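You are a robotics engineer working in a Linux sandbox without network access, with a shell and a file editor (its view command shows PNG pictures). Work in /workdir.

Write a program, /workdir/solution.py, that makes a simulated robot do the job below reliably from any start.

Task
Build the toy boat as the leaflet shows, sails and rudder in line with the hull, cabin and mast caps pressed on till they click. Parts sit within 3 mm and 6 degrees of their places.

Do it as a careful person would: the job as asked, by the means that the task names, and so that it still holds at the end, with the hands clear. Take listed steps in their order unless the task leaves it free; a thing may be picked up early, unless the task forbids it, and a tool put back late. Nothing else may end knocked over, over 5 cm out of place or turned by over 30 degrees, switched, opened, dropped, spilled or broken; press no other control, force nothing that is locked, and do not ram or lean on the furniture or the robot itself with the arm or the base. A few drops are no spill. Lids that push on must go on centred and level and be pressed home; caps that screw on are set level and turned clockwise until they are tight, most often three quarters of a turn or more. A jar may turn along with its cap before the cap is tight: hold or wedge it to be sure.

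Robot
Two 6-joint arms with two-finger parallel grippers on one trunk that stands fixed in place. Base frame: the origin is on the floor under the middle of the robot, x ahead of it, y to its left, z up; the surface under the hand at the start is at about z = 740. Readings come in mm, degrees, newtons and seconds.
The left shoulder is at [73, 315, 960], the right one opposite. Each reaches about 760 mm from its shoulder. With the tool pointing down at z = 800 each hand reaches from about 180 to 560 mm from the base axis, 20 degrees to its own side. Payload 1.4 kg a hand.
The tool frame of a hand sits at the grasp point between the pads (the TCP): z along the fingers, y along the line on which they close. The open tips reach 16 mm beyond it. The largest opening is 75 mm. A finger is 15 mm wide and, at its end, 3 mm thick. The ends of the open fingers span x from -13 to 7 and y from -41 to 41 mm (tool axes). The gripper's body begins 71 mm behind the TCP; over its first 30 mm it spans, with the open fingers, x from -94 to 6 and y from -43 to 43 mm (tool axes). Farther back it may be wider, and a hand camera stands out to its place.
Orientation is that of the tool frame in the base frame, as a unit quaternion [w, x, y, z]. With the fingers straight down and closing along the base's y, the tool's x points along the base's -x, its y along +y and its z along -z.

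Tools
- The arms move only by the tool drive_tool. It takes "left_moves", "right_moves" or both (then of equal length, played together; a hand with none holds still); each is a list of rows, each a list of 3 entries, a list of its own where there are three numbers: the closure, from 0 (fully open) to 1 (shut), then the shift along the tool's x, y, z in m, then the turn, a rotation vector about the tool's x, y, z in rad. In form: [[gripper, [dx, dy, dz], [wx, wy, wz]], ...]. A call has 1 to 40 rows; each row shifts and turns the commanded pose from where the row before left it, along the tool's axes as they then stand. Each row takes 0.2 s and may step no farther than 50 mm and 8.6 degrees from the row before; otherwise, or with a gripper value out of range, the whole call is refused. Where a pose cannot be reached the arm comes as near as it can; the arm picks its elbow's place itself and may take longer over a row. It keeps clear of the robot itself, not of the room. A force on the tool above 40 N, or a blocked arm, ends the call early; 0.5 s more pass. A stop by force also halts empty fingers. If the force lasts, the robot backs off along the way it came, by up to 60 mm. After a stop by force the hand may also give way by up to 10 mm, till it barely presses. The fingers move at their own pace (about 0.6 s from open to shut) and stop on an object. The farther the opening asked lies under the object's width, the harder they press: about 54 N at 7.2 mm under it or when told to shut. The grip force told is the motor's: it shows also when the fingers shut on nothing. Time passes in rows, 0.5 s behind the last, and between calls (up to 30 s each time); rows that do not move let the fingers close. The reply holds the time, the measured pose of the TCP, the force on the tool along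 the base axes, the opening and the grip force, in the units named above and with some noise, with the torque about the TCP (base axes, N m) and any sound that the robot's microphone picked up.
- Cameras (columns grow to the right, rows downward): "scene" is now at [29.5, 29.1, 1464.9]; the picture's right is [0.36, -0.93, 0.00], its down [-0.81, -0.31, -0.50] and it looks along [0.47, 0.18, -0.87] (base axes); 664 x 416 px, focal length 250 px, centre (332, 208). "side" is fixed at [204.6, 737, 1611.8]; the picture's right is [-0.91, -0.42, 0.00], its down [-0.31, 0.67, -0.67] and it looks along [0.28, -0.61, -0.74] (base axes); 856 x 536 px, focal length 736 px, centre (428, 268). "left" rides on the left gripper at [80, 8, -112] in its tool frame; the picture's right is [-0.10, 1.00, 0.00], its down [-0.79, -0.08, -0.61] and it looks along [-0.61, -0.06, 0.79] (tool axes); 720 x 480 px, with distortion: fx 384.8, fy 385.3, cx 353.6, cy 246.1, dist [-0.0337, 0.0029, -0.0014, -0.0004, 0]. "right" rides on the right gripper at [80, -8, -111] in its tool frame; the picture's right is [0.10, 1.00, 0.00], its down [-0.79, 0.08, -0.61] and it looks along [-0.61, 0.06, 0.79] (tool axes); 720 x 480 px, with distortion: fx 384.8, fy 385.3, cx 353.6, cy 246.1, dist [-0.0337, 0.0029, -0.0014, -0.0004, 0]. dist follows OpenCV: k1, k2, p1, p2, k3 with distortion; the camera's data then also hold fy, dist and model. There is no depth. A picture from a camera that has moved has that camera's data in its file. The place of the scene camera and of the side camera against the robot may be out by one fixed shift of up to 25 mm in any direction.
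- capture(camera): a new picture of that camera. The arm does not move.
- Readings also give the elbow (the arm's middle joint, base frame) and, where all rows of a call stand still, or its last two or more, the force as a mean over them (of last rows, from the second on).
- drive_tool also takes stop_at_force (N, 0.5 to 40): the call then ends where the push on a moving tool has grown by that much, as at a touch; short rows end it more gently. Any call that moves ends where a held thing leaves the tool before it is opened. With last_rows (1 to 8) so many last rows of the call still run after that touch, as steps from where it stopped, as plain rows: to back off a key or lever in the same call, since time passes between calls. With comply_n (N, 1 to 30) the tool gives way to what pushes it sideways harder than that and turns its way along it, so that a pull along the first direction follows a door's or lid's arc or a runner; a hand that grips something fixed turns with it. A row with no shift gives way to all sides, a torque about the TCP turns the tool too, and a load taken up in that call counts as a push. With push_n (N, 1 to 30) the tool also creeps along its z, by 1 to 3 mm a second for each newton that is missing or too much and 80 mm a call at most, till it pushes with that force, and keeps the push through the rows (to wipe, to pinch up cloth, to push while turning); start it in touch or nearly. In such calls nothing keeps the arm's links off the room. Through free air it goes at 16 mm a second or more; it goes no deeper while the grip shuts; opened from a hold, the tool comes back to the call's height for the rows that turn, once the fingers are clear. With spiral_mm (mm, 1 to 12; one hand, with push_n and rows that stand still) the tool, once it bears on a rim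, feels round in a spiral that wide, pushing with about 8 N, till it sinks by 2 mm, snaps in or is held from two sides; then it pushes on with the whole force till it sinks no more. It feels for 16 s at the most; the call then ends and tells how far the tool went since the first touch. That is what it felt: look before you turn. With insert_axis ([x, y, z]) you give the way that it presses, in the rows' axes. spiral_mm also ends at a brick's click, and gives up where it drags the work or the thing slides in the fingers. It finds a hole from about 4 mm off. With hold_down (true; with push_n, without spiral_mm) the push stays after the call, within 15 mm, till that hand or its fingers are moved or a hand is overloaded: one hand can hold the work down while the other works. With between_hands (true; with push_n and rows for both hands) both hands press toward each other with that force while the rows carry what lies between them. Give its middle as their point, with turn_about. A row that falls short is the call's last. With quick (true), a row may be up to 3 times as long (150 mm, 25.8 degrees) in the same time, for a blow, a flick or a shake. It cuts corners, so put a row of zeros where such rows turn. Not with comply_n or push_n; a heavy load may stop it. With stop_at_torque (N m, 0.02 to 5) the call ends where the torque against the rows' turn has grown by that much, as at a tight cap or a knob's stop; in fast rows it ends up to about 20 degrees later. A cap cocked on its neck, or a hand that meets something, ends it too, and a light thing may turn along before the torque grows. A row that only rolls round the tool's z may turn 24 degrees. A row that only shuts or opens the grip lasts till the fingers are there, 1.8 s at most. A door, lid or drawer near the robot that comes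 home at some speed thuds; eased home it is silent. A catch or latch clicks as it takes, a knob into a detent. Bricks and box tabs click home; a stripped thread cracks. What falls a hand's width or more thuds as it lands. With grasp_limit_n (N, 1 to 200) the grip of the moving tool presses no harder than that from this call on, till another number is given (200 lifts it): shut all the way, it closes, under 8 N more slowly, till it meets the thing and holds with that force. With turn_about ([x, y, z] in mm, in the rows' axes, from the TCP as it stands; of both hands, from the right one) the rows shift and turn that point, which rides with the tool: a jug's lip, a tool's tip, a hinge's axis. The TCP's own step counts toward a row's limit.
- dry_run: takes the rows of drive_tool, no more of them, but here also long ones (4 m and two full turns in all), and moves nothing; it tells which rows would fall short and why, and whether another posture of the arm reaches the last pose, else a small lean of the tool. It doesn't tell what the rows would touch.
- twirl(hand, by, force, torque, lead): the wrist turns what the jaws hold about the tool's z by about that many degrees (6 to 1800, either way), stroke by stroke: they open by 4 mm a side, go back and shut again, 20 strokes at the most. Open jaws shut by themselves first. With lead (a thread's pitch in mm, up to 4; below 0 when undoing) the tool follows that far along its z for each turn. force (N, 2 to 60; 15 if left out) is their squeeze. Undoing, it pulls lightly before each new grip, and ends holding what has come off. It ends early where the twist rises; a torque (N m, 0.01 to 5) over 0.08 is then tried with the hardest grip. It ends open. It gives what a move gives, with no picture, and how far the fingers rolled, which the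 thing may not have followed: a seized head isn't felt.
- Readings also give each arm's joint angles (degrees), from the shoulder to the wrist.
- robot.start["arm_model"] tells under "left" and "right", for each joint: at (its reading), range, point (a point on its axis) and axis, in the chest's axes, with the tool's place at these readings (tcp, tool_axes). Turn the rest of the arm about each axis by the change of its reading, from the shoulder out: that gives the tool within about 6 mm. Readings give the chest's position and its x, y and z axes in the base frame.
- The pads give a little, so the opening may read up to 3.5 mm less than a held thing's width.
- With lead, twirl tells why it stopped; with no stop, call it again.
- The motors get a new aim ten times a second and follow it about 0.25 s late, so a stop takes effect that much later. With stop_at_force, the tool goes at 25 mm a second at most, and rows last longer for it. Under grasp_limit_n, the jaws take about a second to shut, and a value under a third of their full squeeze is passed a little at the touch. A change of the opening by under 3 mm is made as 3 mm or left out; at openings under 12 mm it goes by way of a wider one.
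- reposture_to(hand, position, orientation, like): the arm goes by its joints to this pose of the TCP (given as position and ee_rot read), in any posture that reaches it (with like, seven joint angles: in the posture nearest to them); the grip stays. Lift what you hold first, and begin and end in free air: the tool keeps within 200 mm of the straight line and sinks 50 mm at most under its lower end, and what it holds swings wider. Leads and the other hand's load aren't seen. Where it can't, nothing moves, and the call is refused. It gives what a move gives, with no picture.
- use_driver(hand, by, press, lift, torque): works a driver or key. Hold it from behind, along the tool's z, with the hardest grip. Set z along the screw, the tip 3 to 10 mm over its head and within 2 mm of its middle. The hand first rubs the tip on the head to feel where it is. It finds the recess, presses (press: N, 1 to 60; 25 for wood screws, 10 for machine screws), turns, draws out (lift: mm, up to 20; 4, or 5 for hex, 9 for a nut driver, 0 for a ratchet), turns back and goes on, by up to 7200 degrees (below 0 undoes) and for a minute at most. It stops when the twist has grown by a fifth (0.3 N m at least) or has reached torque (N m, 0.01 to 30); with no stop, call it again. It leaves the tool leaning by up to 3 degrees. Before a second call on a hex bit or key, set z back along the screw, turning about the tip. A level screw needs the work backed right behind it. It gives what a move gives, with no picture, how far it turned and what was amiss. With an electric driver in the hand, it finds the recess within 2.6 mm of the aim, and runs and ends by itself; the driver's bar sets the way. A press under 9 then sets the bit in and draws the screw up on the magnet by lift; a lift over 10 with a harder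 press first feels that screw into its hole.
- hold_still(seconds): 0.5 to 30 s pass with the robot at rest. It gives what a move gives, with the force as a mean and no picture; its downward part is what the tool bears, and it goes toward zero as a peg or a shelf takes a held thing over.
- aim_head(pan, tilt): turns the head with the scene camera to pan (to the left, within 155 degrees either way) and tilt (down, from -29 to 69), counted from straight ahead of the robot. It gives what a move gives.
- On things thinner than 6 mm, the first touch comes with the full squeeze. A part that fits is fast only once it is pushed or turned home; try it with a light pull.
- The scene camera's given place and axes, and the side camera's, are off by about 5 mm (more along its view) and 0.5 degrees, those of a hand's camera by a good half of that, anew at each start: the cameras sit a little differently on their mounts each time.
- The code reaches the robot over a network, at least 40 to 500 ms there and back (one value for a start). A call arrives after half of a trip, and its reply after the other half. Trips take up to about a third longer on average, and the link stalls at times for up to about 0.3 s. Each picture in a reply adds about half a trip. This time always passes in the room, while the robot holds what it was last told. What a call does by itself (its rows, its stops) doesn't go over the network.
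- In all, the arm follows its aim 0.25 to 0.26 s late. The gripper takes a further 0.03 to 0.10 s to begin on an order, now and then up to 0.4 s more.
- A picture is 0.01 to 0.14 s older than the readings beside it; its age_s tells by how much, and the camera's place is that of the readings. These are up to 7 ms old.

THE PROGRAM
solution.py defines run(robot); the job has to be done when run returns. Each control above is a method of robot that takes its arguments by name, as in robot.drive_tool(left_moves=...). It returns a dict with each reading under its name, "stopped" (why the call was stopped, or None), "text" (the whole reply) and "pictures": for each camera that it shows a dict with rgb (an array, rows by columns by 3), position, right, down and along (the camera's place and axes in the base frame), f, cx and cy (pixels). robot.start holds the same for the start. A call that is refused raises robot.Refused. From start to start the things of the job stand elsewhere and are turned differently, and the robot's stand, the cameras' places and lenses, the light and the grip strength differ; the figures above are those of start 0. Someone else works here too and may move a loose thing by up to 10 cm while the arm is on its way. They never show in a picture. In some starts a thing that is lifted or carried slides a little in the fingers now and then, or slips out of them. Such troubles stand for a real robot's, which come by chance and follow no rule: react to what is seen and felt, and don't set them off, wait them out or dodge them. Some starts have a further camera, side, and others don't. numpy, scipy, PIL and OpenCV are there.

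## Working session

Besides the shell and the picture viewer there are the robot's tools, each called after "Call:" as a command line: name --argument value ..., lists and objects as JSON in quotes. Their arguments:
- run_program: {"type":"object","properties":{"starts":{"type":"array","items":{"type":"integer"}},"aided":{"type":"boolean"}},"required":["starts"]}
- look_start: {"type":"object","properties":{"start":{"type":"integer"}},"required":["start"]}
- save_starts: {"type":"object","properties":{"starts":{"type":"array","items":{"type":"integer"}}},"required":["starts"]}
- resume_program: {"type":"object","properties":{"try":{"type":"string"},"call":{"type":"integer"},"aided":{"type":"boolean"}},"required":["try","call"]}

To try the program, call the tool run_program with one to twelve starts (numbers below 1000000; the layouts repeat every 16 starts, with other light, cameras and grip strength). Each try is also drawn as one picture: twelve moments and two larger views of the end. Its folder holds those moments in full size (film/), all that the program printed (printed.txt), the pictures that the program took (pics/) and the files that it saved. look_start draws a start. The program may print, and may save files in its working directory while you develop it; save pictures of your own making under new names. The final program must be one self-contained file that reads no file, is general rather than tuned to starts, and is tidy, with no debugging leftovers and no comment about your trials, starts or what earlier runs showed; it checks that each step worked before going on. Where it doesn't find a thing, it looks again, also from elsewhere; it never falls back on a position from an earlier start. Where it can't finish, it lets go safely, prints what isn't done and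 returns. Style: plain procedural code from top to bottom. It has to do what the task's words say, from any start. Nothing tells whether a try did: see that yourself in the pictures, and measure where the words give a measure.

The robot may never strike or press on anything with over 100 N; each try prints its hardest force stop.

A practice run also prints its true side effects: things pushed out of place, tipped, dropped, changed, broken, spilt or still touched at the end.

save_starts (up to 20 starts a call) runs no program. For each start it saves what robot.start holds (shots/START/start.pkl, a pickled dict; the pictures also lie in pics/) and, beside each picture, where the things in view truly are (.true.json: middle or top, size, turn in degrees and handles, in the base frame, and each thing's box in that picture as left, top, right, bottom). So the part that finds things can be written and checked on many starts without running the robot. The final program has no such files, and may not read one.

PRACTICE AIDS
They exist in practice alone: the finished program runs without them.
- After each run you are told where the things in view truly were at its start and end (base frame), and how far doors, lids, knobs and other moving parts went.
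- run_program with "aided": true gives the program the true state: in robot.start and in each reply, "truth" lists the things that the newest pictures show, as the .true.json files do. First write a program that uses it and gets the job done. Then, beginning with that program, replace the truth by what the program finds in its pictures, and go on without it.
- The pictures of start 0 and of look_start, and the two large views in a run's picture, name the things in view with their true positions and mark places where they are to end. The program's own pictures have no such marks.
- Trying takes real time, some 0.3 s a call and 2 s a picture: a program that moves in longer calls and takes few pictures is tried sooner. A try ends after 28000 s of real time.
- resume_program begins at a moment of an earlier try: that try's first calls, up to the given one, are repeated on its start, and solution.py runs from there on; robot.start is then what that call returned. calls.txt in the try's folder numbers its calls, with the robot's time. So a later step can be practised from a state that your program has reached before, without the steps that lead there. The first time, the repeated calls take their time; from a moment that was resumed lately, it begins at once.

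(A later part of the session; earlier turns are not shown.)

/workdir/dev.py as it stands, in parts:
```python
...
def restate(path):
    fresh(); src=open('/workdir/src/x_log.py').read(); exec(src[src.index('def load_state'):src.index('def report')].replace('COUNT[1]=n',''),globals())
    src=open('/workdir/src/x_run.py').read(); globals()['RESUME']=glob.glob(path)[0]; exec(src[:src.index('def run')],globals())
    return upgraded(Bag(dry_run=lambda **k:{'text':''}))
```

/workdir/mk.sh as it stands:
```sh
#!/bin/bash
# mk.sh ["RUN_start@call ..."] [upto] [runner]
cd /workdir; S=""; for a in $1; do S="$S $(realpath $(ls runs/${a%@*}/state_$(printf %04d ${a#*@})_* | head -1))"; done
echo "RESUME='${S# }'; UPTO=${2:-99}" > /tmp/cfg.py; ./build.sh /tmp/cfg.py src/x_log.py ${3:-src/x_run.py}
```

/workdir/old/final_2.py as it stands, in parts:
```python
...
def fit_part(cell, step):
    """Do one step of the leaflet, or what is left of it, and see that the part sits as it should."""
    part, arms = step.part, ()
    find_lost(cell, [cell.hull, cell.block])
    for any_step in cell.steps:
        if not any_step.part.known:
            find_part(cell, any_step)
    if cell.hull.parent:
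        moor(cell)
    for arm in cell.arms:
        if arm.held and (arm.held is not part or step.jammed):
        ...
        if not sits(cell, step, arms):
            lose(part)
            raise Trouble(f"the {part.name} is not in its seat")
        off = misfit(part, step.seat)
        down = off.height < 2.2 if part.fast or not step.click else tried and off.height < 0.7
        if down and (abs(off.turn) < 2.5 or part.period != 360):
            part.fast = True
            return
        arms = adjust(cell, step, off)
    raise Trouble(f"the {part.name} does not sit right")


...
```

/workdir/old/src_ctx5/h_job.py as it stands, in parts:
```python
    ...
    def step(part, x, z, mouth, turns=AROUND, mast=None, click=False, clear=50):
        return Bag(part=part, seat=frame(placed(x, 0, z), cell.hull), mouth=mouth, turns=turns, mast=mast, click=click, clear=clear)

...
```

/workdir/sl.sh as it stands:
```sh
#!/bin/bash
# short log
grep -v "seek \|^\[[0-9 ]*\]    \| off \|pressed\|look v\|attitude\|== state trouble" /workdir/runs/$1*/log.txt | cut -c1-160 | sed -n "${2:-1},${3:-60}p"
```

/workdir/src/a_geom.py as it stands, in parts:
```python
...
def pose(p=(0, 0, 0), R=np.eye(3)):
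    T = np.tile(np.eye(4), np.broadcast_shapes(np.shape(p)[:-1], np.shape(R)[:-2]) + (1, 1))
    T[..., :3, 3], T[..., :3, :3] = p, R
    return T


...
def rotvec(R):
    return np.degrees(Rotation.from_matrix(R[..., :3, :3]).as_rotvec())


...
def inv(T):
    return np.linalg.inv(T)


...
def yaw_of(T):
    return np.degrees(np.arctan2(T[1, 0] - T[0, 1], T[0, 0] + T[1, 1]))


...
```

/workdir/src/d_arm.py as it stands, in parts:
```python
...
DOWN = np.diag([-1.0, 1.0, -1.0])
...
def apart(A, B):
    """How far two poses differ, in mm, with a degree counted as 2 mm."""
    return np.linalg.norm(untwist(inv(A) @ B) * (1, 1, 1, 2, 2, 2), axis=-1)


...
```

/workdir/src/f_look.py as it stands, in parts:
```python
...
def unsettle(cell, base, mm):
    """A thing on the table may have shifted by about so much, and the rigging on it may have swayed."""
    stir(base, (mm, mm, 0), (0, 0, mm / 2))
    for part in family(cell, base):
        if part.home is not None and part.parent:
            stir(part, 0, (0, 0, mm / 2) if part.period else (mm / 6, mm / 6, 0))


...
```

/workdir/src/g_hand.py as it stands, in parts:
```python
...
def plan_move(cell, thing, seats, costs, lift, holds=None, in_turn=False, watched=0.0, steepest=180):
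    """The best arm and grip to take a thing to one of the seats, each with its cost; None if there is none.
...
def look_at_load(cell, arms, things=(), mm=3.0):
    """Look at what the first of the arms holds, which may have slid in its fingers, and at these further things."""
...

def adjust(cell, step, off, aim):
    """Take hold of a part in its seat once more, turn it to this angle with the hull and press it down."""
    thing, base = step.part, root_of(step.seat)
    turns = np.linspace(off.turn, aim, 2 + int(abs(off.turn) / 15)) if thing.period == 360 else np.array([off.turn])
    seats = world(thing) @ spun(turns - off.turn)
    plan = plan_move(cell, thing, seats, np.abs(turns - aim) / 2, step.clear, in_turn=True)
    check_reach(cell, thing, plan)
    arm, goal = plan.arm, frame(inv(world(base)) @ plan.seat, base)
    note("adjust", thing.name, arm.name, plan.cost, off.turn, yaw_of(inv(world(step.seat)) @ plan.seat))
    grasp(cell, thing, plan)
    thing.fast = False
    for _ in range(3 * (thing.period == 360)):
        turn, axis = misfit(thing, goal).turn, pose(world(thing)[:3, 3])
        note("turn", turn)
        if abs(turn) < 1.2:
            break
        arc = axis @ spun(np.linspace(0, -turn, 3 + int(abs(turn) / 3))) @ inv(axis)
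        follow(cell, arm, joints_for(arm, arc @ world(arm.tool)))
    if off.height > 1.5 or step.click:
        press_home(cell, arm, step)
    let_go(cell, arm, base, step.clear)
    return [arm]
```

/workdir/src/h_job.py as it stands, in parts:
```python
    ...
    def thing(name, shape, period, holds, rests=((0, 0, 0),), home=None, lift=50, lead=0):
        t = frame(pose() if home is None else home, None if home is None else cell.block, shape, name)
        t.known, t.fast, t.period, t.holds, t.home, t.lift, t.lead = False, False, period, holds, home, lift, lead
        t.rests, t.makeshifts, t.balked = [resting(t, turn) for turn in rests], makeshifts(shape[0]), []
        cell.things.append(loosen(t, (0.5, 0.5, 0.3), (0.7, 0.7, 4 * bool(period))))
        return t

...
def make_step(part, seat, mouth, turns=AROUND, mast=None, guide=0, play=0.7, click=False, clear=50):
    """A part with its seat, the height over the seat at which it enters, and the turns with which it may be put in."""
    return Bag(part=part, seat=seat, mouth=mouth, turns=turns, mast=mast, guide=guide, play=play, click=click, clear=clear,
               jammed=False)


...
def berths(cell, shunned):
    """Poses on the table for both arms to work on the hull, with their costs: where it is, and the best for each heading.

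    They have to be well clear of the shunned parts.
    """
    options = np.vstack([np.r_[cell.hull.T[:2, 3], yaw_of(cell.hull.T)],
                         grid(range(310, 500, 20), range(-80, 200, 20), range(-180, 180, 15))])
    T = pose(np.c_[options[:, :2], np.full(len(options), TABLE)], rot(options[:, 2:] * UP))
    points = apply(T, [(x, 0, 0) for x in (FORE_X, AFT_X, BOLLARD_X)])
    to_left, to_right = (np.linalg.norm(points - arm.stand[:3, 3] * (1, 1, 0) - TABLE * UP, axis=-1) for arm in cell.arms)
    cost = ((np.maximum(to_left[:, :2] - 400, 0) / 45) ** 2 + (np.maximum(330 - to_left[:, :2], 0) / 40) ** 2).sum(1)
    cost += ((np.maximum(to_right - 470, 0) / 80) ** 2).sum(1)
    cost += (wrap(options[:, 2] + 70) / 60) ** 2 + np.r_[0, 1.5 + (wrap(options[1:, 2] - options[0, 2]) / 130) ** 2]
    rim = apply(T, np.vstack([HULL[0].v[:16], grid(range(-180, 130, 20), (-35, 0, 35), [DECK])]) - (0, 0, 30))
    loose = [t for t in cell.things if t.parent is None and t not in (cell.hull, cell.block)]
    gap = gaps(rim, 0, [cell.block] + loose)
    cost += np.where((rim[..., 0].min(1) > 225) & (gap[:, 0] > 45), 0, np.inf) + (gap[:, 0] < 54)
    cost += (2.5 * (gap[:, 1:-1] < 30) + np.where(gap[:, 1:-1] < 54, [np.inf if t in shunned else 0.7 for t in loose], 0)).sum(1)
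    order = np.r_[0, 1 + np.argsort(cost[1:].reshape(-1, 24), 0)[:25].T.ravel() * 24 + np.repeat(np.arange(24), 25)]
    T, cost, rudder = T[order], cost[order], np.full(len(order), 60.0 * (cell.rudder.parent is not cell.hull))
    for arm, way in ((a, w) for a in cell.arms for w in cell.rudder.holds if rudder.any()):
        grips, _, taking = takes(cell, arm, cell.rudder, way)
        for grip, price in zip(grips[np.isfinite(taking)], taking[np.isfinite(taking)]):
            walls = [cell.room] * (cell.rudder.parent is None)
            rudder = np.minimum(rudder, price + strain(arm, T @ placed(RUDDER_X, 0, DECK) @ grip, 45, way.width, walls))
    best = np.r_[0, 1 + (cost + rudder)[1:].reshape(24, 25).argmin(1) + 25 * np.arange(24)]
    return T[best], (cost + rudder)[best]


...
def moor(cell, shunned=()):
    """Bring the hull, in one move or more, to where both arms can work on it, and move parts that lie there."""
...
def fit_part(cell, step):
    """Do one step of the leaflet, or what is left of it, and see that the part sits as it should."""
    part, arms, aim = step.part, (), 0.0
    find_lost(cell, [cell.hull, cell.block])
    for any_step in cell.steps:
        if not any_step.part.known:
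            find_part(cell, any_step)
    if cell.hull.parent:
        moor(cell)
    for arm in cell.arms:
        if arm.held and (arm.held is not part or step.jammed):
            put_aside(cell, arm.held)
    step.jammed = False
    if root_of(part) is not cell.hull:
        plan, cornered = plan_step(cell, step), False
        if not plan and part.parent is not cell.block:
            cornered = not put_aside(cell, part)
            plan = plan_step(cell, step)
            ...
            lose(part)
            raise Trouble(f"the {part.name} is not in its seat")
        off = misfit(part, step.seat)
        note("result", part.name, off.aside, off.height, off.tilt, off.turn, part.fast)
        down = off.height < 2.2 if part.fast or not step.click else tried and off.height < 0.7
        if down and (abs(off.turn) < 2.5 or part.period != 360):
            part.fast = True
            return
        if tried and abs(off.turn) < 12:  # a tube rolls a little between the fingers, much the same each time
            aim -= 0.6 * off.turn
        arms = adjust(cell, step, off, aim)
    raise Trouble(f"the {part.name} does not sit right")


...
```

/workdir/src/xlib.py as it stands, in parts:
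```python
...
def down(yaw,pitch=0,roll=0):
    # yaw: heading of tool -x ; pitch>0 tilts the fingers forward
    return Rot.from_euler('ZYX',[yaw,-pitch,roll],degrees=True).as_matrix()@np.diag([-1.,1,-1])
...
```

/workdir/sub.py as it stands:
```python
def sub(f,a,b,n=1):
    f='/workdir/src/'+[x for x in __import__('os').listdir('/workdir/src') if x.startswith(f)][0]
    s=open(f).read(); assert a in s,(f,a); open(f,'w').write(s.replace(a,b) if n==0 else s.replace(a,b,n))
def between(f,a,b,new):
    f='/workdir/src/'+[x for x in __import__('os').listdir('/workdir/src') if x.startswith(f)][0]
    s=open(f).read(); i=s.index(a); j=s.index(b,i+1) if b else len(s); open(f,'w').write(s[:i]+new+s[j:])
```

```bash
cd /workdir && ./sl.sh 058_start514 1 130 | grep -v "in hand\|seen on" | cut -c1-130 | sed -n 8,100p
```

```text
[53 140] berth [329.3 101.3] -74.9 4.8 5.7 6.3 True
[53 140] == state moor
[53 140] plan ballast left 1.7 [  0. -10.   0.] -59.9 [ 0.   0.  27.5]
[57 147]   truth boat hull [267. 103. 773.] -78.0 0
[62 151] at grip ballast [ 0.5  0.3  1.1 -0.1  0.2  0.3]
[63 151] gripped 22.9 23.6
[72 165] TROUBLE the hull has been moved
[72 165] plan ballast left 2.7 [ 0.3 -9.4 -0.3] -62.5 [ 0.   0.  27.5]
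[101 202] result ballast [0.4 0.3] -0.1 0.2 0.0 False
[101 202] == state ballast
[101 202] plan cabin right 2.1 [ 43.5  -0.  174.7] -77.3 [ 0.  0. 11.]
[110 213] at grip cabin [-0.8  1.   0.3 -0.1 -0.   0. ]
[111 215] gripped 43.0 43
[128 247] hook [-23.3 -23.1  22.4  22.4]
[129 254]   truth ballast weight [270.  84. 778.] -73.0 0
[137 266]   says heard: snap
[149 283] result cabin [ 0.  -0.1] 0.3 0.7 0.6 True
[149 283] == state cabin
[149 284] plan rudder left 5.0 [  0.   0. 180.] -102.6 [-5.   0.   9.5]
[159 296] at grip rudder [ 0.5 -0.9  0.1  0.2  0.1 -0.2]
[160 297] gripped 11.0 11.2
[182 334]   says stopped in row 5 (left hand): the force on the tool changed by as much as was asked; the commanded pose now lies 
[188 341] result rudder [ 0.6 -0. ] 0.5 0.5 -24.0 False
[188 341] adjust rudder left 9.2 -24.0 -12.0
[196 350] at grip rudder [ 0.7  0.4 -0.3  0.1  0.2  0.3]
[197 350] gripped 11.0 11.2
[197 350] turn -12.4
[198 352] turn -0.2
[201 355] result rudder [0.2 0.2] -0.0 0.1 -12.2 False
[201 355] adjust rudder left 10.7 -12.2 -12.2
[208 360] at grip rudder [-0.3  0.2 -0.3 -0.1 -0.   0.2]
[209 361] gripped 11.0 11.2
[209 361] turn -12.1
[210 363] turn 0.0
[213 365] result rudder [-0.3 -0.2] -0.0 0.5 -13.2 False
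[213 366] adjust rudder left 10.4 -13.2 -13.2
[218 370] at grip rudder [-0.1  0.2  0.3 -0.   0.   0.1]
[219 371] gripped 11.0 11.2
[219 371] turn -0.0
[222 373] result rudder [-0.4 -0.3] -0.2 0.6 -13.3 False
[222 374] adjust rudder left 10.4 -13.3 -13.3
[227 378] at grip rudder [ 0.   0.7  0.5 -0.2 -0.   0.1]
[228 378] gripped 11.0 11.2
[228 378] turn -0.1
[231 381] result rudder [-0.6 -0.3] -0.2 0.7 -13.6 False
[231 382] adjust rudder left 10.8 -13.6 -13.6
[238 387] at grip rudder [ 0.3 -0.1 -0.2  0.1 -0.1  0.2]
[239 388] gripped 11.0 11.2
[239 388] turn -12.3
[240 390] turn 0.1
[242 391] TROUBLE the rudder does not sit right
[247 397] result rudder [0.1 0.6] 0.1 0.6 -13.2 False
[247 398] adjust rudder left 13.0 -13.2 -13.2
[254 404] at grip rudder [-0.4  0.3  0.4 -0.1 -0.4  0.2]
[255 406] gripped 11.3 11.8
[255 406] turn -0.6
[258 409] result rudder [-0.   0.1] 0.0 0.3 -14.9 False
[258 409] adjust rudder left 12.7 -14.9 -14.9
[265 415] at grip rudder [ 0.5  0.8  0.  -0.3  0.  -0.2]
[266 415] gripped 11.0 11.2
[266 415] turn -11.4
[267 417] turn -0.1
[270 420] result rudder [-0.4  0.1] -0.2 0.7 -15.5 False
[270 421] adjust rudder left 11.2 -15.5 -15.5
[275 425] at grip rudder [-0.   0.8  0.3  0.  -0.1 -0. ]
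[276 426] gripped 11.0 11.2
[276 426] turn -0.3
[279 429] result rudder [-0.6 -0.6] -0.3 0.8 -16.1 False
[279 429] adjust rudder left 11.7 -16.1 -16.1
[284 434] at grip rudder [-0.5  0.3  1.3 -0.6 -0.  -0.1]
[285 435] gripped 11.0 11.2
[285 435] turn 0.3
[288 439] result rudder [-0.7 -0.4] -0.3 0.7 -16.0 False
[288 439] adjust rudder left 11.7 -16.0 -16.0
[293 444] at grip rudder [-0.1  0.5  1.2 -0.2 -0.2 -0. ]
[294 445] gripped 11.0 11.2
[294 445] turn 0.2
[296 447] TROUBLE the rudder does not sit right
[301 453] result rudder [-0.1  0.3] -0.1 0.9 -14.7 False
[301 454] adjust rudder left 14.8 -14.7 -14.7
[309 462] at grip rudder [ 0.4  1.  -0.  -0.1 -0.1  0.3]
[310 464] gripped 11.4 11.8
[310 464] turn 5.5
[311 465] turn 0.9
[314 468] result rudder [-0.1  0. ] 0.1 0.3 -15.3 False
[314 469] adjust rudder left 13.5 -15.3 -7.6
[321 474] at grip rudder [ 0.2  0.8  0.1 -0.3 -0.1 -0.1]
[322 476] gripped 11.5 11.8
[322 476] turn -0.8
[325 479] result rudder [-0.1  0.1] 0.0 0.4 -10.6 False
[325 479] adjust rudder left 14.6 -10.6 -10.6
[331 484] at grip rudder [-0.7  0.   0.7  0.2 -0.1  0.2]
[332 486] gripped 11.3 11.8
```

```bash
cd /workdir && sed -n '/^def adjust/,/^# ----/p' old/final_2.py; grep "adjust\| turn \|result.*sail\|TROUBLE" runs/052_start414/log.txt | cut -c1-100; for r in runs/03[45]_*; do grep "result.*sail" $r/log.txt | awk '{printf "%s ", $(NF-1)}'; echo; done | grep -v '^$' | head -24
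```

```text
def adjust(cell, step, off):
    """Take hold of a part in its seat once more, turn it in line with the hull and press it down."""
    thing, base = step.part, root_of(step.seat)
    turns = np.linspace(off.turn, 0, 2 + int(abs(off.turn) / 15)) if thing.period == 360 else np.array([off.turn])
    seats = world(thing) @ spun(turns - off.turn)
    plan = plan_move(cell, thing, seats, np.abs(turns) / 2, step.clear, in_turn=True)
    check_reach(cell, thing, plan)
    arm, goal = plan.arm, frame(inv(world(base)) @ plan.seat, base)
    grasp(cell, thing, plan)
    thing.fast = False
    for _ in range(4 * (thing.period == 360)):
        unsettle(cell, base, 1)
        look_at_load(cell, [arm], [base], 1.0)
        turn, axis = misfit(thing, goal).turn, pose(world(thing)[:3, 3])
        if abs(turn) < 1.2:
            break
        arc = axis @ spun(np.linspace(0, -turn, 3 + int(abs(turn) / 3))) @ inv(axis)
        follow(cell, arm, joints_for(arm, arc @ world(arm.tool)))
    if off.height > 1.5 or step.click:
        press_home(cell, arm, step)
    let_go(cell, arm, base, step.clear)
    return [arm]


# ---------------------------------------------------------------- the job
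[417 571] result red sail [-0.9  0.2] -0.0 2.0 16.4 False
[417 571] adjust red sail right 1.1 16.4 0.0
[429 583] turn 16.6
[431 589] turn 0.5
[434 593] result red sail [-1.  -0.3] 0.0 2.3 4.4 False
[434 593] adjust red sail right 1.1 4.4 -0.0
[444 601] turn 5.0
[446 605] turn 0.5
[449 609] result red sail [-1.  -0.5] 0.4 2.3 2.9 False
[449 609] adjust red sail right 1.0 2.9 0.0
[459 617] turn 4.3
[461 622] turn 0.5
[464 626] result red sail [-1.  -0.1] 0.6 2.2 0.4 False
[529 714] result white sail [-0.6  0.1] -0.1 2.3 15.5 False
[529 715] adjust white sail right 1.2 15.5 0.0
[541 727] turn 16.6
[543 734] turn 0.5
[546 737] result white sail [-0.8 -0.1] 0.5 1.9 5.5 False
[546 738] adjust white sail right 1.2 5.5 -0.0
[556 746] turn 5.2
[558 753] turn 0.5
[561 757] result white sail [-0.7  0.1] 0.2 1.8 0.5 False
13.0 0.6 14.6 2.2 
-75.8 -0.7 -45.0 -0.1 
15.7 0.5 16.6 1.3 
0.2 1.7 
16.1 1.9 16.2 1.4 
30.5 0.5 -30.1 -0.5 
60.9 0.4 1.6 
15.4 1.4 16.9 0.9 
-1.3 16.5 1.0 
60.8 -1.8 
17.2 -0.4 15.3 2.0 
0.9 14.6 -0.3 -6.3 -0.7 
16.3 0.7 
1.1 
-75.6 -0.7 -45.2 -0.5 
```

```bash
cd /workdir && grep -n "look v\|at grip\| turn \|result" runs/058_start513/log.txt | awk -F'[][ ]' '$2>=518 && $2<=560' | cut -c1-200; sed -n '/^def seen_on/,/^def [a-z_]*(/p' src/f_look.py
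```

```text
376:[518 887] look v133 hull 83/0.97 cabin 48/0.89 mast 19/0.90 mast 27/0.77 red_sail 147/0.85 white_sail 110/0.96 || hull 20/1.00 life_ring 12/1.00 mast 24/0.89 mast 17/0.94 red_sail 77/1.00 white_sa
378:[518 887] result white sail [-0.2  0.2] 0.2 2.3 17.0 False
380:[523 893] look v134 hull 116/1.00 cabin 48/0.87 mast 23/0.79 red_sail 108/0.90 white_sail 59/0.95
381:[525 895] look v135 hull 140/0.99 cabin 50/0.82 mast 26/0.74 red_sail 83/0.93 white_sail 118/0.87
382:[527 896] at grip white sail [ 0.2  0.4 -0.2  0.2  0.1  0.2]
384:[528 897] turn 16.0
385:[529 901] turn 0.5
386:[532 905] look v136 hull 125/0.98 cabin 48/0.96 mast 9/0.82 mast 27/0.87 red_sail 78/0.83 white_sail 67/0.94
388:[532 905] result white sail [-0.8  0.4] 0.6 2.3 -6.0 False
390:[535 908] look v137 hull 100/0.99 cabin 40/0.83 mast 16/0.94 mast 21/0.72 red_sail 73/0.83 white_sail 65/0.98
391:[537 909] look v138 hull 122/0.99 cabin 46/0.85 mast 21/0.95 mast 20/0.69 red_sail 57/0.77 white_sail 103/0.94
392:[540 911] at grip white sail [-0.4  0.2 -0.2  0.1 -0.1  0.1]
394:[541 912] turn -11.0
395:[542 915] turn -0.3
396:[545 919] look v139 hull 79/0.98 cabin 34/0.83 mast 26/0.79 red_sail 66/0.78 white_sail 88/0.94
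398:[545 919] result white sail [-0.8  0.1] 0.5 2.2 -3.5 False
400:[548 922] look v140 hull 87/0.97 cabin 37/0.93 mast 22/0.79 red_sail 80/0.86 white_sail 83/0.98
401:[550 924] look v141 hull 100/0.98 cabin 39/0.89 mast 28/0.82 red_sail 69/0.90 white_sail 142/0.87
402:[553 925] at grip white sail [-0.1  0.2  0.2 -0.2 -0.1  0. ]
404:[554 927] turn -10.1
405:[555 930] turn -0.5
406:[558 934] look v142 hull 84/0.99 cabin 49/0.76 mast 25/0.83 red_sail 113/0.88 white_sail 111/0.97
408:[558 934] result white sail [-0.9 -0.1] 1.5 3.2 7.1 False
def seen_on(cell, arms, thing, base, poses):
    """Whether these arms' cameras show a thing at one of these poses on another thing. If so, it is noted there."""
    views, memory, was = [snap(cell, arm) for arm in arms], remember(), (thing.parent, thing.known)
    thing.parent, thing.known, scores = base, True, []
    for thing.T in poses:
        scores.append(sum(rate(view, [thing], in_sight(cell, view), pose()[None], total=True)[0] for view in views))
    thing.T, play = poses[np.argmax(scores)], 0.4 if base.parent else 1.2
    loosen(thing, (play, play, 1.5), (play, play, 4 * bool(thing.period)), pose(middle(thing) * UP * bool(base.parent)))
    lines = study(cell, views, [root_of(base)])
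    (good, share), (vane, vane_share) = support(lines, [thing]), support(lines, [thing], beyond=12)
    note("seen on", thing.name, base.name, good, "%.2f" % share, "%d/%.2f" % (vane, vane_share), len(poses))
    if good >= 12 and share > 0.6 and (thing.period != 360 or vane >= 12 and vane_share > 0.5):
        return True
    recall(memory)
    thing.parent, thing.known = was
    return False


def look_round(cell, spot, **wishes):
```

```bash
cd /workdir && python - <<'E'
from sub import *
sub('g_','''def adjust(cell, step, off, aim):
    """Take hold of a part in its seat once more, turn it to this angle with the hull and press it down."""''','''def adjust(cell, step, off):
    """Take hold of a part in its seat once more, turn it in line with the hull and press it down."""''')
sub('g_','np.linspace(off.turn, aim, 2 + int(abs(off.turn) / 15))','np.linspace(off.turn, 0, 2 + int(abs(off.turn) / 15))')
sub('g_','seats, np.abs(turns - aim) / 2, step.clear','seats, np.abs(turns) / 2, step.clear')
sub('g_','''    thing.fast = False
    for _ in range(3 * (thing.period == 360)):
''','''    thing.fast, as_gripped = False, thing.T
    for _ in range(4 * (thing.period == 360)):
        unsettle(cell, base, 1)
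        look_at_load(cell, [arm], [base], 1.0)
        if abs(yaw_of(inv(as_gripped) @ thing.T)) > 11:  # more than it can have rolled: a sail seen edge-on misleads
            thing.T = as_gripped
''')
sub('h_','part, arms, aim = step.part, (), 0.0','part, arms = step.part, ()')
sub('h_','''        if tried and abs(off.turn) < 12:  # a tube rolls a little between the fingers, much the same each time
            aim -= 0.6 * off.turn
        arms = adjust(cell, step, off, aim)
''','''        arms = adjust(cell, step, off)
''')
sub('h_','''    if cell.hull.parent:
        moor(cell)
    for arm in cell.arms:''','''    step.tries += 1
    adrift = apart(cell.hull.T, cell.berth.T) > 25 and not any(arm.held for arm in cell.arms)
    if cell.hull.parent or adrift and (step.tries > 2 or all(mast.parent is not cell.hull for mast in cell.masts)):
        moor(cell)
    for arm in cell.arms:''')
sub('h_','jammed=False)','jammed=False, tries=0)')
sub('h_','60.0 * (cell.rudder.parent is not cell.hull))','60.0 * (not cell.rudder.fast))')
E
grep -n "\.fast" src/[a-h]*.py | cut -c1-170; grep -n "\.T\[.*\] *[-+]\?= " src/[a-h]*.py | cut -c1-150; sed -n '/^def lose/,/^def [a-z_]*(/p' src/f_look.py; ls runs/058_start514/state* | xargs -n1 basename | tr '\n' ' '
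```

```text
src/d_arm.py:137:        part.fast = sound != "pop"
src/g_hand.py:324:        if stopped or astray or (thing.fast or arm.force[2] > 34 if step.click else arm.force[2] > 8):
src/g_hand.py:329:    if astray and not thing.fast:
src/g_hand.py:347:    thing.fast = False
src/g_hand.py:349:    if step.click and not thing.fast:
src/g_hand.py:365:    thing.fast, as_gripped = False, thing.T
src/h_job.py:13:        t.known, t.fast, t.period, t.holds, t.home, t.lift, t.lead = False, False, period, holds, home, lift, lead
src/h_job.py:87:    T, cost, rudder = T[order], cost[order], np.full(len(order), 60.0 * (not cell.rudder.fast))
src/h_job.py:239:        note("result", part.name, off.aside, off.height, off.tilt, off.turn, part.fast)
src/h_job.py:240:        down = off.height < 2.2 if part.fast or not step.click else tried and off.height < 0.7
src/h_job.py:242:            part.fast = True
src/h_job.py:260:        if not (part.fast and seen and abs(misfit(part, step.seat).turn) < 3):
src/g_hand.py:131:    thing.T[:3, 3] += nip - apply(thing.T, way.nip)
def lose(thing):
    """Note that a thing is no longer where it was thought to be."""
    thing.parent, thing.T, thing.known = None, world(thing), False


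def sight_landmarks(cell, arm, marks):
state_0034_survey.pkl state_0053_moor.pkl state_0072_trouble.pkl state_0101_ballast.pkl state_0149_cabin.pkl state_0242_trouble.pkl state_0296_trouble.pkl state_0356_trouble.pkl state_0421_trouble.pkl state_0426_trouble.pkl state_0430_trouble.pkl state_0434_trouble.pkl state_0438_trouble.pkl state_0442_trouble.pkl state_0446_trouble.pkl state_0450_trouble.pkl state_0454_trouble.pkl 
```

```bash
cd /workdir && ./mk.sh "058_start514@101 058_start514@242" 3; ls runs/058_start517/state* | xargs -n1 basename | tr '\n' ' '
```

```text
state_0034_survey.pkl state_0054_moor.pkl state_0087_ballast.pkl state_0119_cabin.pkl state_0175_rudder.pkl state_0216_ring.pkl state_0262_mast.pkl state_0296_mast.pkl state_0350_sail.pkl state_0402_sail.pkl state_0447_cap.pkl state_0502_cap.pkl state_0516_review.pkl state_0520_park.pkl 
```

Call:
resume_program --try "058_start514" --call 101 --aided true

```text
start 514: the program ran to its end; ended at 329 s after 140 calls; force stops 0; side effects: none; picture: runs/059_start514/film.png
truly, at the start (base frame, mm): boat hull middle [530.0, 24.0, 773.0], turned 146.0 degrees; ballast weight middle [323.0, -77.0, 756.0], turned -56.0 degrees; life ring middle [311.0, -247.0, 747.0], turned -121.0 degrees; rudder middle [547.0, 207.0, 769.0], turned 58.0 degrees; mast middle [524.0, 360.0, 827.0], turned -122.0 degrees; white sail middle [555.0, 315.0, 831.0], turned -122.0 degrees; mast middle [492.0, 309.0, 827.0], turned -122.0 degrees; red sail middle [597.0, 288.0, 831.0], turned -122.0 degrees; boat cabin middle [506.0, -249.0, 751.0], turned 126.0 degrees; mast cap middle [566.0, -255.0, 750.0], turned 94.0 degrees; mast cap middle [516.0, -131.0, 750.0], turned 157.0 degrees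; rigging block middle [540.0, 297.0, 777.0], turned -122.0 degrees
truly, at the end (base frame, mm): boat hull middle [313.0, 56.0, 773.0], turned -91.0 degrees; ballast weight middle [314.0, 36.0, 779.0], turned -85.0 degrees; life ring middle [315.0, 138.0, 788.0], turned -166.0 degrees; rudder middle [315.0, 201.0, 771.0], turned -91.0 degrees; mast middle [524.0, 360.0, 827.0], turned -122.0 degrees; white sail middle [555.0, 315.0, 831.0], turned -122.0 degrees; mast middle [492.0, 309.0, 827.0], turned -122.0 degrees; red sail middle [597.0, 288.0, 831.0], turned -122.0 degrees; boat cabin middle [313.0, 36.0, 791.0], turned -91.0 degrees; mast cap middle [566.0, -255.0, 750.0], turned 94.0 degrees; mast cap middle [516.0, -131.0, 750.0], turned 157.0 degrees; rigging block middle [540.0, 297.0, 777.0], turned -122.0 degrees
state /workdir/runs/058_start514/state_0101_ballast.pkl 0.7
DONE 6 241
```

Call:
resume_program --try "058_start514" --call 242 --aided true

```text
start 514: the program ran to its end; ended at 490 s after 122 calls; force stops 0; side effects: none; picture: runs/060_start514/film.png
truly, at the start (base frame, mm): boat hull middle [530.0, 24.0, 773.0], turned 146.0 degrees; ballast weight middle [323.0, -77.0, 756.0], turned -56.0 degrees; life ring middle [311.0, -247.0, 747.0], turned -121.0 degrees; rudder middle [547.0, 207.0, 769.0], turned 58.0 degrees; mast middle [524.0, 360.0, 827.0], turned -122.0 degrees; white sail middle [555.0, 315.0, 831.0], turned -122.0 degrees; mast middle [492.0, 309.0, 827.0], turned -122.0 degrees; red sail middle [597.0, 288.0, 831.0], turned -122.0 degrees; boat cabin middle [506.0, -249.0, 751.0], turned 126.0 degrees; mast cap middle [566.0, -255.0, 750.0], turned 94.0 degrees; mast cap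 middle [516.0, -131.0, 750.0], turned 157.0 degrees; rigging block middle [540.0, 297.0, 777.0], turned -122.0 degrees
truly, at the end (base frame, mm): boat hull middle [311.0, 57.0, 773.0], turned -90.0 degrees; ballast weight middle [312.0, 36.0, 779.0], turned -84.0 degrees; life ring middle [312.0, 138.0, 788.0], turned 105.0 degrees; rudder middle [311.0, 202.0, 771.0], turned -90.0 degrees; mast middle [524.0, 360.0, 827.0], turned -122.0 degrees; white sail middle [555.0, 315.0, 831.0], turned -122.0 degrees; mast middle [311.0, -19.0, 855.0], turned -150.0 degrees; red sail middle [597.0, 288.0, 831.0], turned -122.0 degrees; boat cabin middle [311.0, 36.0, 792.0], turned -90.0 degrees; mast cap middle [566.0, -255.0, 750.0], turned 94.0 degrees; mast cap middle [516.0, -131.0, 750.0], turned 157.0 degrees; rigging block middle [541.0, 297.0, 777.0], turned -122.0 degrees
state /workdir/runs/058_start514/state_0242_trouble.pkl 23.3
DONE 7 364
```

```bash
cd /workdir; for r in 059 060; do echo == $r; ./sl.sh $r 1 70 | grep -v "seen on\|at grip\|gripped" | cut -c1-120; done
```

```text
== 059
[101 88] berth [310.  60.] -90.0 inf 4.3 5.1 False
[102 88]   truth mast [492. 309. 827.] -122.0 0
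[102 88]   truth mast cap [ 516. -131.  750.] 157.0 0
[112 99]   truth ballast weight [274.  89. 824.] -65.0 1
[114 101] in hand [-0.3  0.1 -0.1] 20.0 0.1
[116 104]   truth ballast weight [317.  38. 831.] -84.0 1
[117 105] in hand [-0.3  0.1 -0.1] 19.9 0.1
[118 107]   truth ballast weight [313.  37. 790.] -85.0 0
[120 109] down [310.   59.2 738.4] 0.2
[123 113] berth [310.6  59.2] -89.9 2.8 4.3 4.9 True
[123 113] plan cabin right 1.6 [ 31.3  -0.  177.3] -89.9 [ 0.  0. 11.]
[135 126] in hand [ 0.2 -0.   0. ] 20.4 -0.4
[142 142] in hand [ 0.3 -0.  -0.4] 20.3 -0.3
[146 146] hook [-25.8 -25.7 -28.2 -27.9]
[147 154]   truth ballast weight [314.  36. 778.] -85.0 0
[155 164]   says heard: snap
[167 178] result cabin [-0.  -0.1] 0.3 0.6 -0.2 True
[167 178] == state cabin
[167 178] plan rudder left 3.9 [  0.   0. 180.] -90.4 [-5.   0.   9.5]
[180 192] in hand [ 0.3 -0.   0.5] 0.5 0.2
[187 210] in hand [ 0.8  0.1 -0.8] 1.9 0.3
[202 227] result rudder [-0.2 -0.3] 0.2 1.6 0.1 False
[202 227] == state rudder
[202 227] plan life ring right 3.1 [  0. -10.   0.] 44.7 [0.  0.  8.8]
[214 238] in hand [-1.1 -0.1 -2.2] 10.5 -0.3
[221 251] in hand [-1.8 -0.  -1. ] 10.5 -0.1
[241 273] result life ring [-0.   0.5] 0.0 0.5 0.0 False
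[241 273] == state ring
== 060
[243 139]   truth mast [492. 309. 827.] -122.0 0
[243 139]   truth mast cap [ 516. -131.  750.] 157.0 0
[243 140] berth [310.  60.] -90.0 inf 5.0 5.9 False
[252 155]   truth ballast weight [271.  91. 825.] -67.0 2
[252 155]   truth rudder [222. 250. 821.] -80.0 2
[252 155]   truth boat cabin [270.  91. 838.] -73.0 2
[254 157] in hand [ 0.1  0.1 -0.6] 20.1 0.0
[256 161]   truth ballast weight [316.  37. 830.] -83.0 1
[256 161]   truth rudder [316. 203. 824.] -97.0 3
[256 161]   truth boat cabin [315.  37. 844.] -90.0 1
[257 162] in hand [ 0.1  0.1 -0.5] 20.1 -0.0
[258 165]   truth ballast weight [313.  37. 789.] -84.0 0
[258 165]   truth rudder [313. 203. 783.] -97.0 3
[258 165]   truth boat cabin [312.  37. 803.] -90.0 0
[259 167]   truth rudder [313. 202. 771.] -98.0 3
[259 167] down [308.7  59.4 738.6] 0.4
[262 171] berth [309.2  59.2] -89.9 2.2 3.7 4.4 True
[266 175] result rudder [0.5 0.6] 0.3 0.7 -5.2 False
[266 176] adjust rudder left 2.0 -5.2 -0.0
[275 184] turn -8.5
[277 187] turn -0.3
[280 190] result rudder [ 0.  -0.4] 0.2 0.3 -0.2 False
[280 190] == state rudder
[280 191] plan life ring right 3.0 [  0. -10.   0.] 45.3 [0.  0.  8.8]
[292 204] in hand [ 0.6 -0.1 -1.5] 11.1 -0.3
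[299 218] in hand [ 0.3 -0.1 -0.8] 11.7 -0.4
[308 230]   says right hand out of reach, approached as far as the arm can: row 3 (row 3: the arm would meet the other a
[320 244]   says right hand out of reach, approached as far as the arm can: row 3 (row 3: the arm would meet the other a
[321 245]   says right hand out of reach, approached as far as the arm can: row 1 (row 1: the arm would meet the other a
[322 245]   says right hand out of reach, approached as far as the arm can: row 1 (row 1: the arm would meet the other a
[324 247] result life ring [0.4 0.4] -0.2 0.8 0.0 False
[324 247] == state ring
[324 247] plan mast left 0.6 [  0. -28.   0.] -44.9 [  0.   0. 105.]
[338 270] in hand [-0.1  0.1 -0.4] 27.2 -0.2
[345 283] in hand [-1.5  0.  -1.7] 28.4 -0.1
[364 310] result mast [0.1 0.2] -1.2 0.2 0.0 False
[364 310] == state mast
```

```bash
cd /workdir && cat dev.py | head -30; cat > t_carry.py <<'E'
from dev import *
import glob
for n in (296,350,402,502):
    cell=restate(glob.glob(f'runs/058_start517/state_{n:04d}*')[0])
    p=plan_move(cell,cell.hull,(pose((20,40,0))@cell.hull.T)[None],0,50)
    print(n,p and (p.arm.name,round(p.cost,1),rotvec(p.grip@pose(R=DOWN)),np.degrees(np.arccos(-p.grip[2,2]))))
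E
OPENBLAS_NUM_THREADS=1 python t_carry.py
```

```text
import sys,pickle,glob,json,time
for f in sorted(glob.glob('/workdir/src/[a-h]_*.py')): exec(compile(open(f).read(),f,'exec'))
from mont import mont
np.set_printoptions(precision=2,suppress=True,linewidth=170)
def draw(v,lines,s=2,box=None,flip=False):
    im=cv2.resize(np.clip(v.rgb[:,:,::-1]*125,0,255).astype(np.uint8),None,fx=s,fy=s,interpolation=cv2.INTER_CUBIC); allp=[]
    for o in lines:
        if o.view is not v: continue
        px=project(v,apply(world(o.body),o.point)); allp.append(px)
        for k,q in enumerate(px):
            good=hasattr(o,'miss') and abs(o.miss[k])<1.2 and o.sure[k]>.12
            cv2.circle(im,tuple(np.round(((q+.5)*s-.5)*16).astype(int)),16,(0,255,0) if good else (255,0,255),-1,cv2.LINE_AA,4)
    if box is None and allp:
        a=np.vstack(allp); box=np.r_[np.maximum(a.min(0)-15,0),a.max(0)+15].astype(int)
    if box is not None: im=im[int(box[1]*s):int(box[3]*s),int(box[0]*s):int(box[2]*s)]
    return im[::-1,::-1].copy() if flip else im
def tile(ims,cols,w,h):
    o=[]
    for i in ims:
        k=min(w/i.shape[1],h/i.shape[0]); o.append(cv2.resize(i,None,fx=k,fy=k,interpolation=cv2.INTER_AREA if k<1 else cv2.INTER_LINEAR))
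    return mont(o,cols)
NAMES={'boat hull':'hull','rigging block':'rigging block','ballast weight':'ballast','life ring':'life ring','boat cabin':'cabin','mast cap':'mast cap'}
def things(s):
    seen={}
    for f in glob.glob(f'/workdir/shots/{s}/pics/*.true.json'):
        for t in json.load(open(f))['things']: seen[(t['name'],tuple(t['centre']))]=t
    return list(seen.values())
def fresh(): BELIEF.frames=[]; BELIEF.cover=np.zeros((0,0))
def shot(s):
    fresh(); d=pickle.load(open(f'/workdir/shots/{s}/start.pkl','rb'))
296 None
350 None
402 None
502 None
```

```bash
cd /workdir && python - <<'E'
from sub import *
sub('h_','''    step.tries += 1
    adrift = apart(cell.hull.T, cell.berth.T) > 25 and not any(arm.held for arm in cell.arms)
    if cell.hull.parent or adrift and (step.tries > 2 or all(mast.parent is not cell.hull for mast in cell.masts)):
''','''    if cell.hull.parent or apart(cell.hull.T, cell.berth.T) > 25 and not any(arm.held for arm in cell.arms):
''')
sub('h_','jammed=False, tries=0)','jammed=False)')
E
for f in runs/0[2-5]*/log.txt; do awk -v f=${f:5:12} '/== state/ && $NF!="trouble"{s=$NF} /TROUBLE.*(has been moved|not where it was)/{print f, s, $0}' $f; done | cut -c1-100 | awk '{k=$2" : "$7" "$8; c[k]++} END{for(k in c) print c[k],k}' | sort -k2; for f in runs/0[2-5]*/log.txt; do awk -v f=${f:5:12} '/== state/ && $NF!="trouble"{s=$NF} /TROUBLE the hull (has been moved|is not where it was)/{print f, s, $0}' $f; done
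```

```text
1 [1005 : is not
1 [228 : has been
1 [239 : block is
1 [245 : is not
1 [381 : sail has
1 [501 : sail has
1 [518 : sail has
1 [561 : sail has
1 [579 : sail has
1 [597 : sail has
1 [615 : sail has
1 [630 : sail is
1 [633 : sail has
1 [664 : sail is
1 [698 : sail is
1 [732 : sail is
1 [766 : sail is
1 [801 : sail is
1 [835 : sail is
1 [866 : sail is
1 [869 : sail is
1 [898 : sail is
1 [903 : sail is
1 [971 : is not
6 ballast : cabin has
4 ballast : cabin is
1 cabin : hull is
6 cabin : rigging block
1 cabin : rudder is
3 cap : hull is
7 cap : mast cap
1 cap : white sail
1 mast : hull is
1 mast : mast is
2 mast : rigging block
2 moor : ballast has
1 moor : ballast is
2 moor : hull has
1 ring : mast is
9 ring : rigging block
2 rudder : life ring
2 sail : mast cap
1 survey : hull has
1 survey : mast cap
020_start11/ cap [721 586] TROUBLE the hull is not where it was
028_start96/ survey [20 129] TROUBLE the hull has been moved
032_start105  [971 1376] TROUBLE the hull is not where it was
034_start222 mast [424 635] TROUBLE the hull is not where it was
035_start304 cap [1009 1402] TROUBLE the hull is not where it was
035_start304 cap [1075 1573] TROUBLE the hull is not where it was
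035_start305 moor [103 157] TROUBLE the hull has been moved
047_start300  [1005 1007] TROUBLE the hull is not where it was
053_start506 cabin [1030 1388] TROUBLE the hull is not where it was
058_start514 moor [72 165] TROUBLE the hull has been moved
```

```bash
cd /workdir && grep -v "seek \|look v\|pressed" runs/058_start515/log.txt | awk -F'[][ ]' '$2>=500 && $2<=625' | cut -c1-130 | head -70
```

```text
[500 839] off [2.1 0.9] -3.3 3.1 0.0 True [1.3 0.3 0.8]
[504 846] off [-3.1 -1. ] -0.0 0.9 0.0 False [1.2 0.3 0.8]
[508 852] off [-0.6  0.2] 2.9 0.5 0.0 False [1.2 0.3 0.7]
[511 856] off [1.  0.4] -2.7 0.2 0.0 False [1.1 0.3 0.7]
[515 865] off [2.9 0.4] -3.6 3.2 0.0 True [1.3 0.3 0.8]
[519 871] off [-2.  -0.8] 1.9 0.6 0.0 False [1.2 0.3 0.8]
[523 876] off [0.1 0.2] 4.1 0.3 0.0 False [1.2 0.3 0.7]
[526 881] off [0.2 0.4] -2.8 0.4 0.0 False [1.1 0.3 0.7]
[528 885]   truth mast [291. -25. 854.] 160.0 5
[530 887] off [0.9 1. ] -3.4 3.2 0.0 True [1.3 0.3 0.8]
[534 895] off [1.4 1. ] -3.9 3.1 0.0 True [1.4 0.3 0.9]
[538 904] off [-0.   1.6] -2.5 3.0 0.0 False [1.3 0.3 0.9]
[542 913] off [0.4 1. ] -3.3 3.6 0.0 True [1.5 0.3 0.9]
[546 923] guess [3. 6. 0.] 0.12
[546 923] guess [ -3. -12. -12.] 0.30
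[546 923] guess [-9. -3. -4.] 0.31
[546 923] guess [ -3. -12. -24.] 0.23
[546 923] guess [ -3. -12.   0.] 0.23
[546 923] guess [-6. -6.  8.] 0.27
[546 924] guess [ -9.  -3. -16.] 0.29
[546 925] off [-45.8  -6.1] -34.4 7.4 0.0 False [2.2 0.5 1.5]
[546 925] TROUBLE the mast cap has come down beside its seat
[546 925] == state trouble
[546 925] plan mast cap right 0.6 [  0.1 -22.2  -0.1] 43.9 [ 0.   0.  12.5]
[547 928] guess [3. 6. 0.] 0.36
[547 928] guess [ 0.  0. -8.] 0.47
[547 928] guess [ 3. -6.  4.] 0.39
[547 928] guess [ 6. -9. -8.] 0.34
[547 928] guess [  3.  -3. -24.] 0.34
[547 928] guess [  6.  -6. -52.] 0.33
[547 928] guess [ 3. -6. 16.] 0.31
[547 928] in hand [-9.4  0.3 -8.2] 14.0 0.2
[556 943] guess [3. 6. 0.] 0.35
[556 943] guess [  0.   3. -40.] 0.36
[556 944] guess [ -9.  18. -28.] 0.38
[556 944] guess [  9. -12. -48.] 0.34
[556 944] guess [ 0.  0. -8.] 0.31
[556 944] guess [-12.  21.  24.] 0.15
[556 945] guess [0. 0. 8.] 0.31
[556 945] in hand [-14.4   0.7   6.3] -14.2 -0.6
[556 945] off [6.8 0.4] 8.3 27.9 0.0 False [1.  0.4 2.6]
[556 945] TROUBLE the mast cap has swung in the fingers
[556 945] == state trouble
[557 949] plan mast cap right 4.6 [-0.4 14.2 -1.7] -61.1 [ 0.   0.  12.5]
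[558 949] in hand [-14.4   0.7   6.3] -14.6 -0.5
[567 971] guess [-3.  6.  0.] 0.36
[567 971] guess [ 15. -15. -12.] 0.68
[567 971] guess [ 6. -6. -4.] 0.40
[567 971] guess [-3.  0.  8.] 0.31
[567 972] guess [-12.   6.  20.] 0.33
[567 972] guess [-9.  9.  8.] 0.28
[567 972] guess [-9. -3. 28.] 0.25
[567 973] in hand [ -0.2  -0.  -10.9] -29.7 -1.9
[567 973] off [-3.4 -6.6] 42.1 14.9 0.0 False [0.5 0.5 1.1]
[567 973] TROUBLE the mast cap has swung in the fingers
[567 973] == state trouble
[567 973] plan mast cap right 5.6 [-1.5 29.7 -1.8] -76.2 [ 0.   0.  12.5]
[568 976] in hand [ -0.2  -0.  -10.7] -30.6 -2.0
[577 995] guess [-3.  6.  0.] 0.22
[577 995] guess [ 0.  0. -8.] 0.65
[577 995] guess [3. 0. 8.] 0.60
[577 995] guess [ 6.  0. 24.] 0.39
[577 995] guess [ -3.   3. -16.] 0.70
[577 995] guess [ -3.  -3. -24.] 0.38
[577 995] guess [ -3.  -3. -36.] 0.23
[577 996] in hand [-0.4  0.2 -9.3] -46.0 -2.1
[577 996] off [ 6.5 -7.1] 20.7 15.9 0.0 False [0.8 0.7 0.7]
[577 996] TROUBLE the mast cap has swung in the fingers
[577 996] == state trouble
[577 996] plan mast cap right 5.1 [-1.6 46.  -1.6] -76.3 [ 0.   0.  12.5]
```

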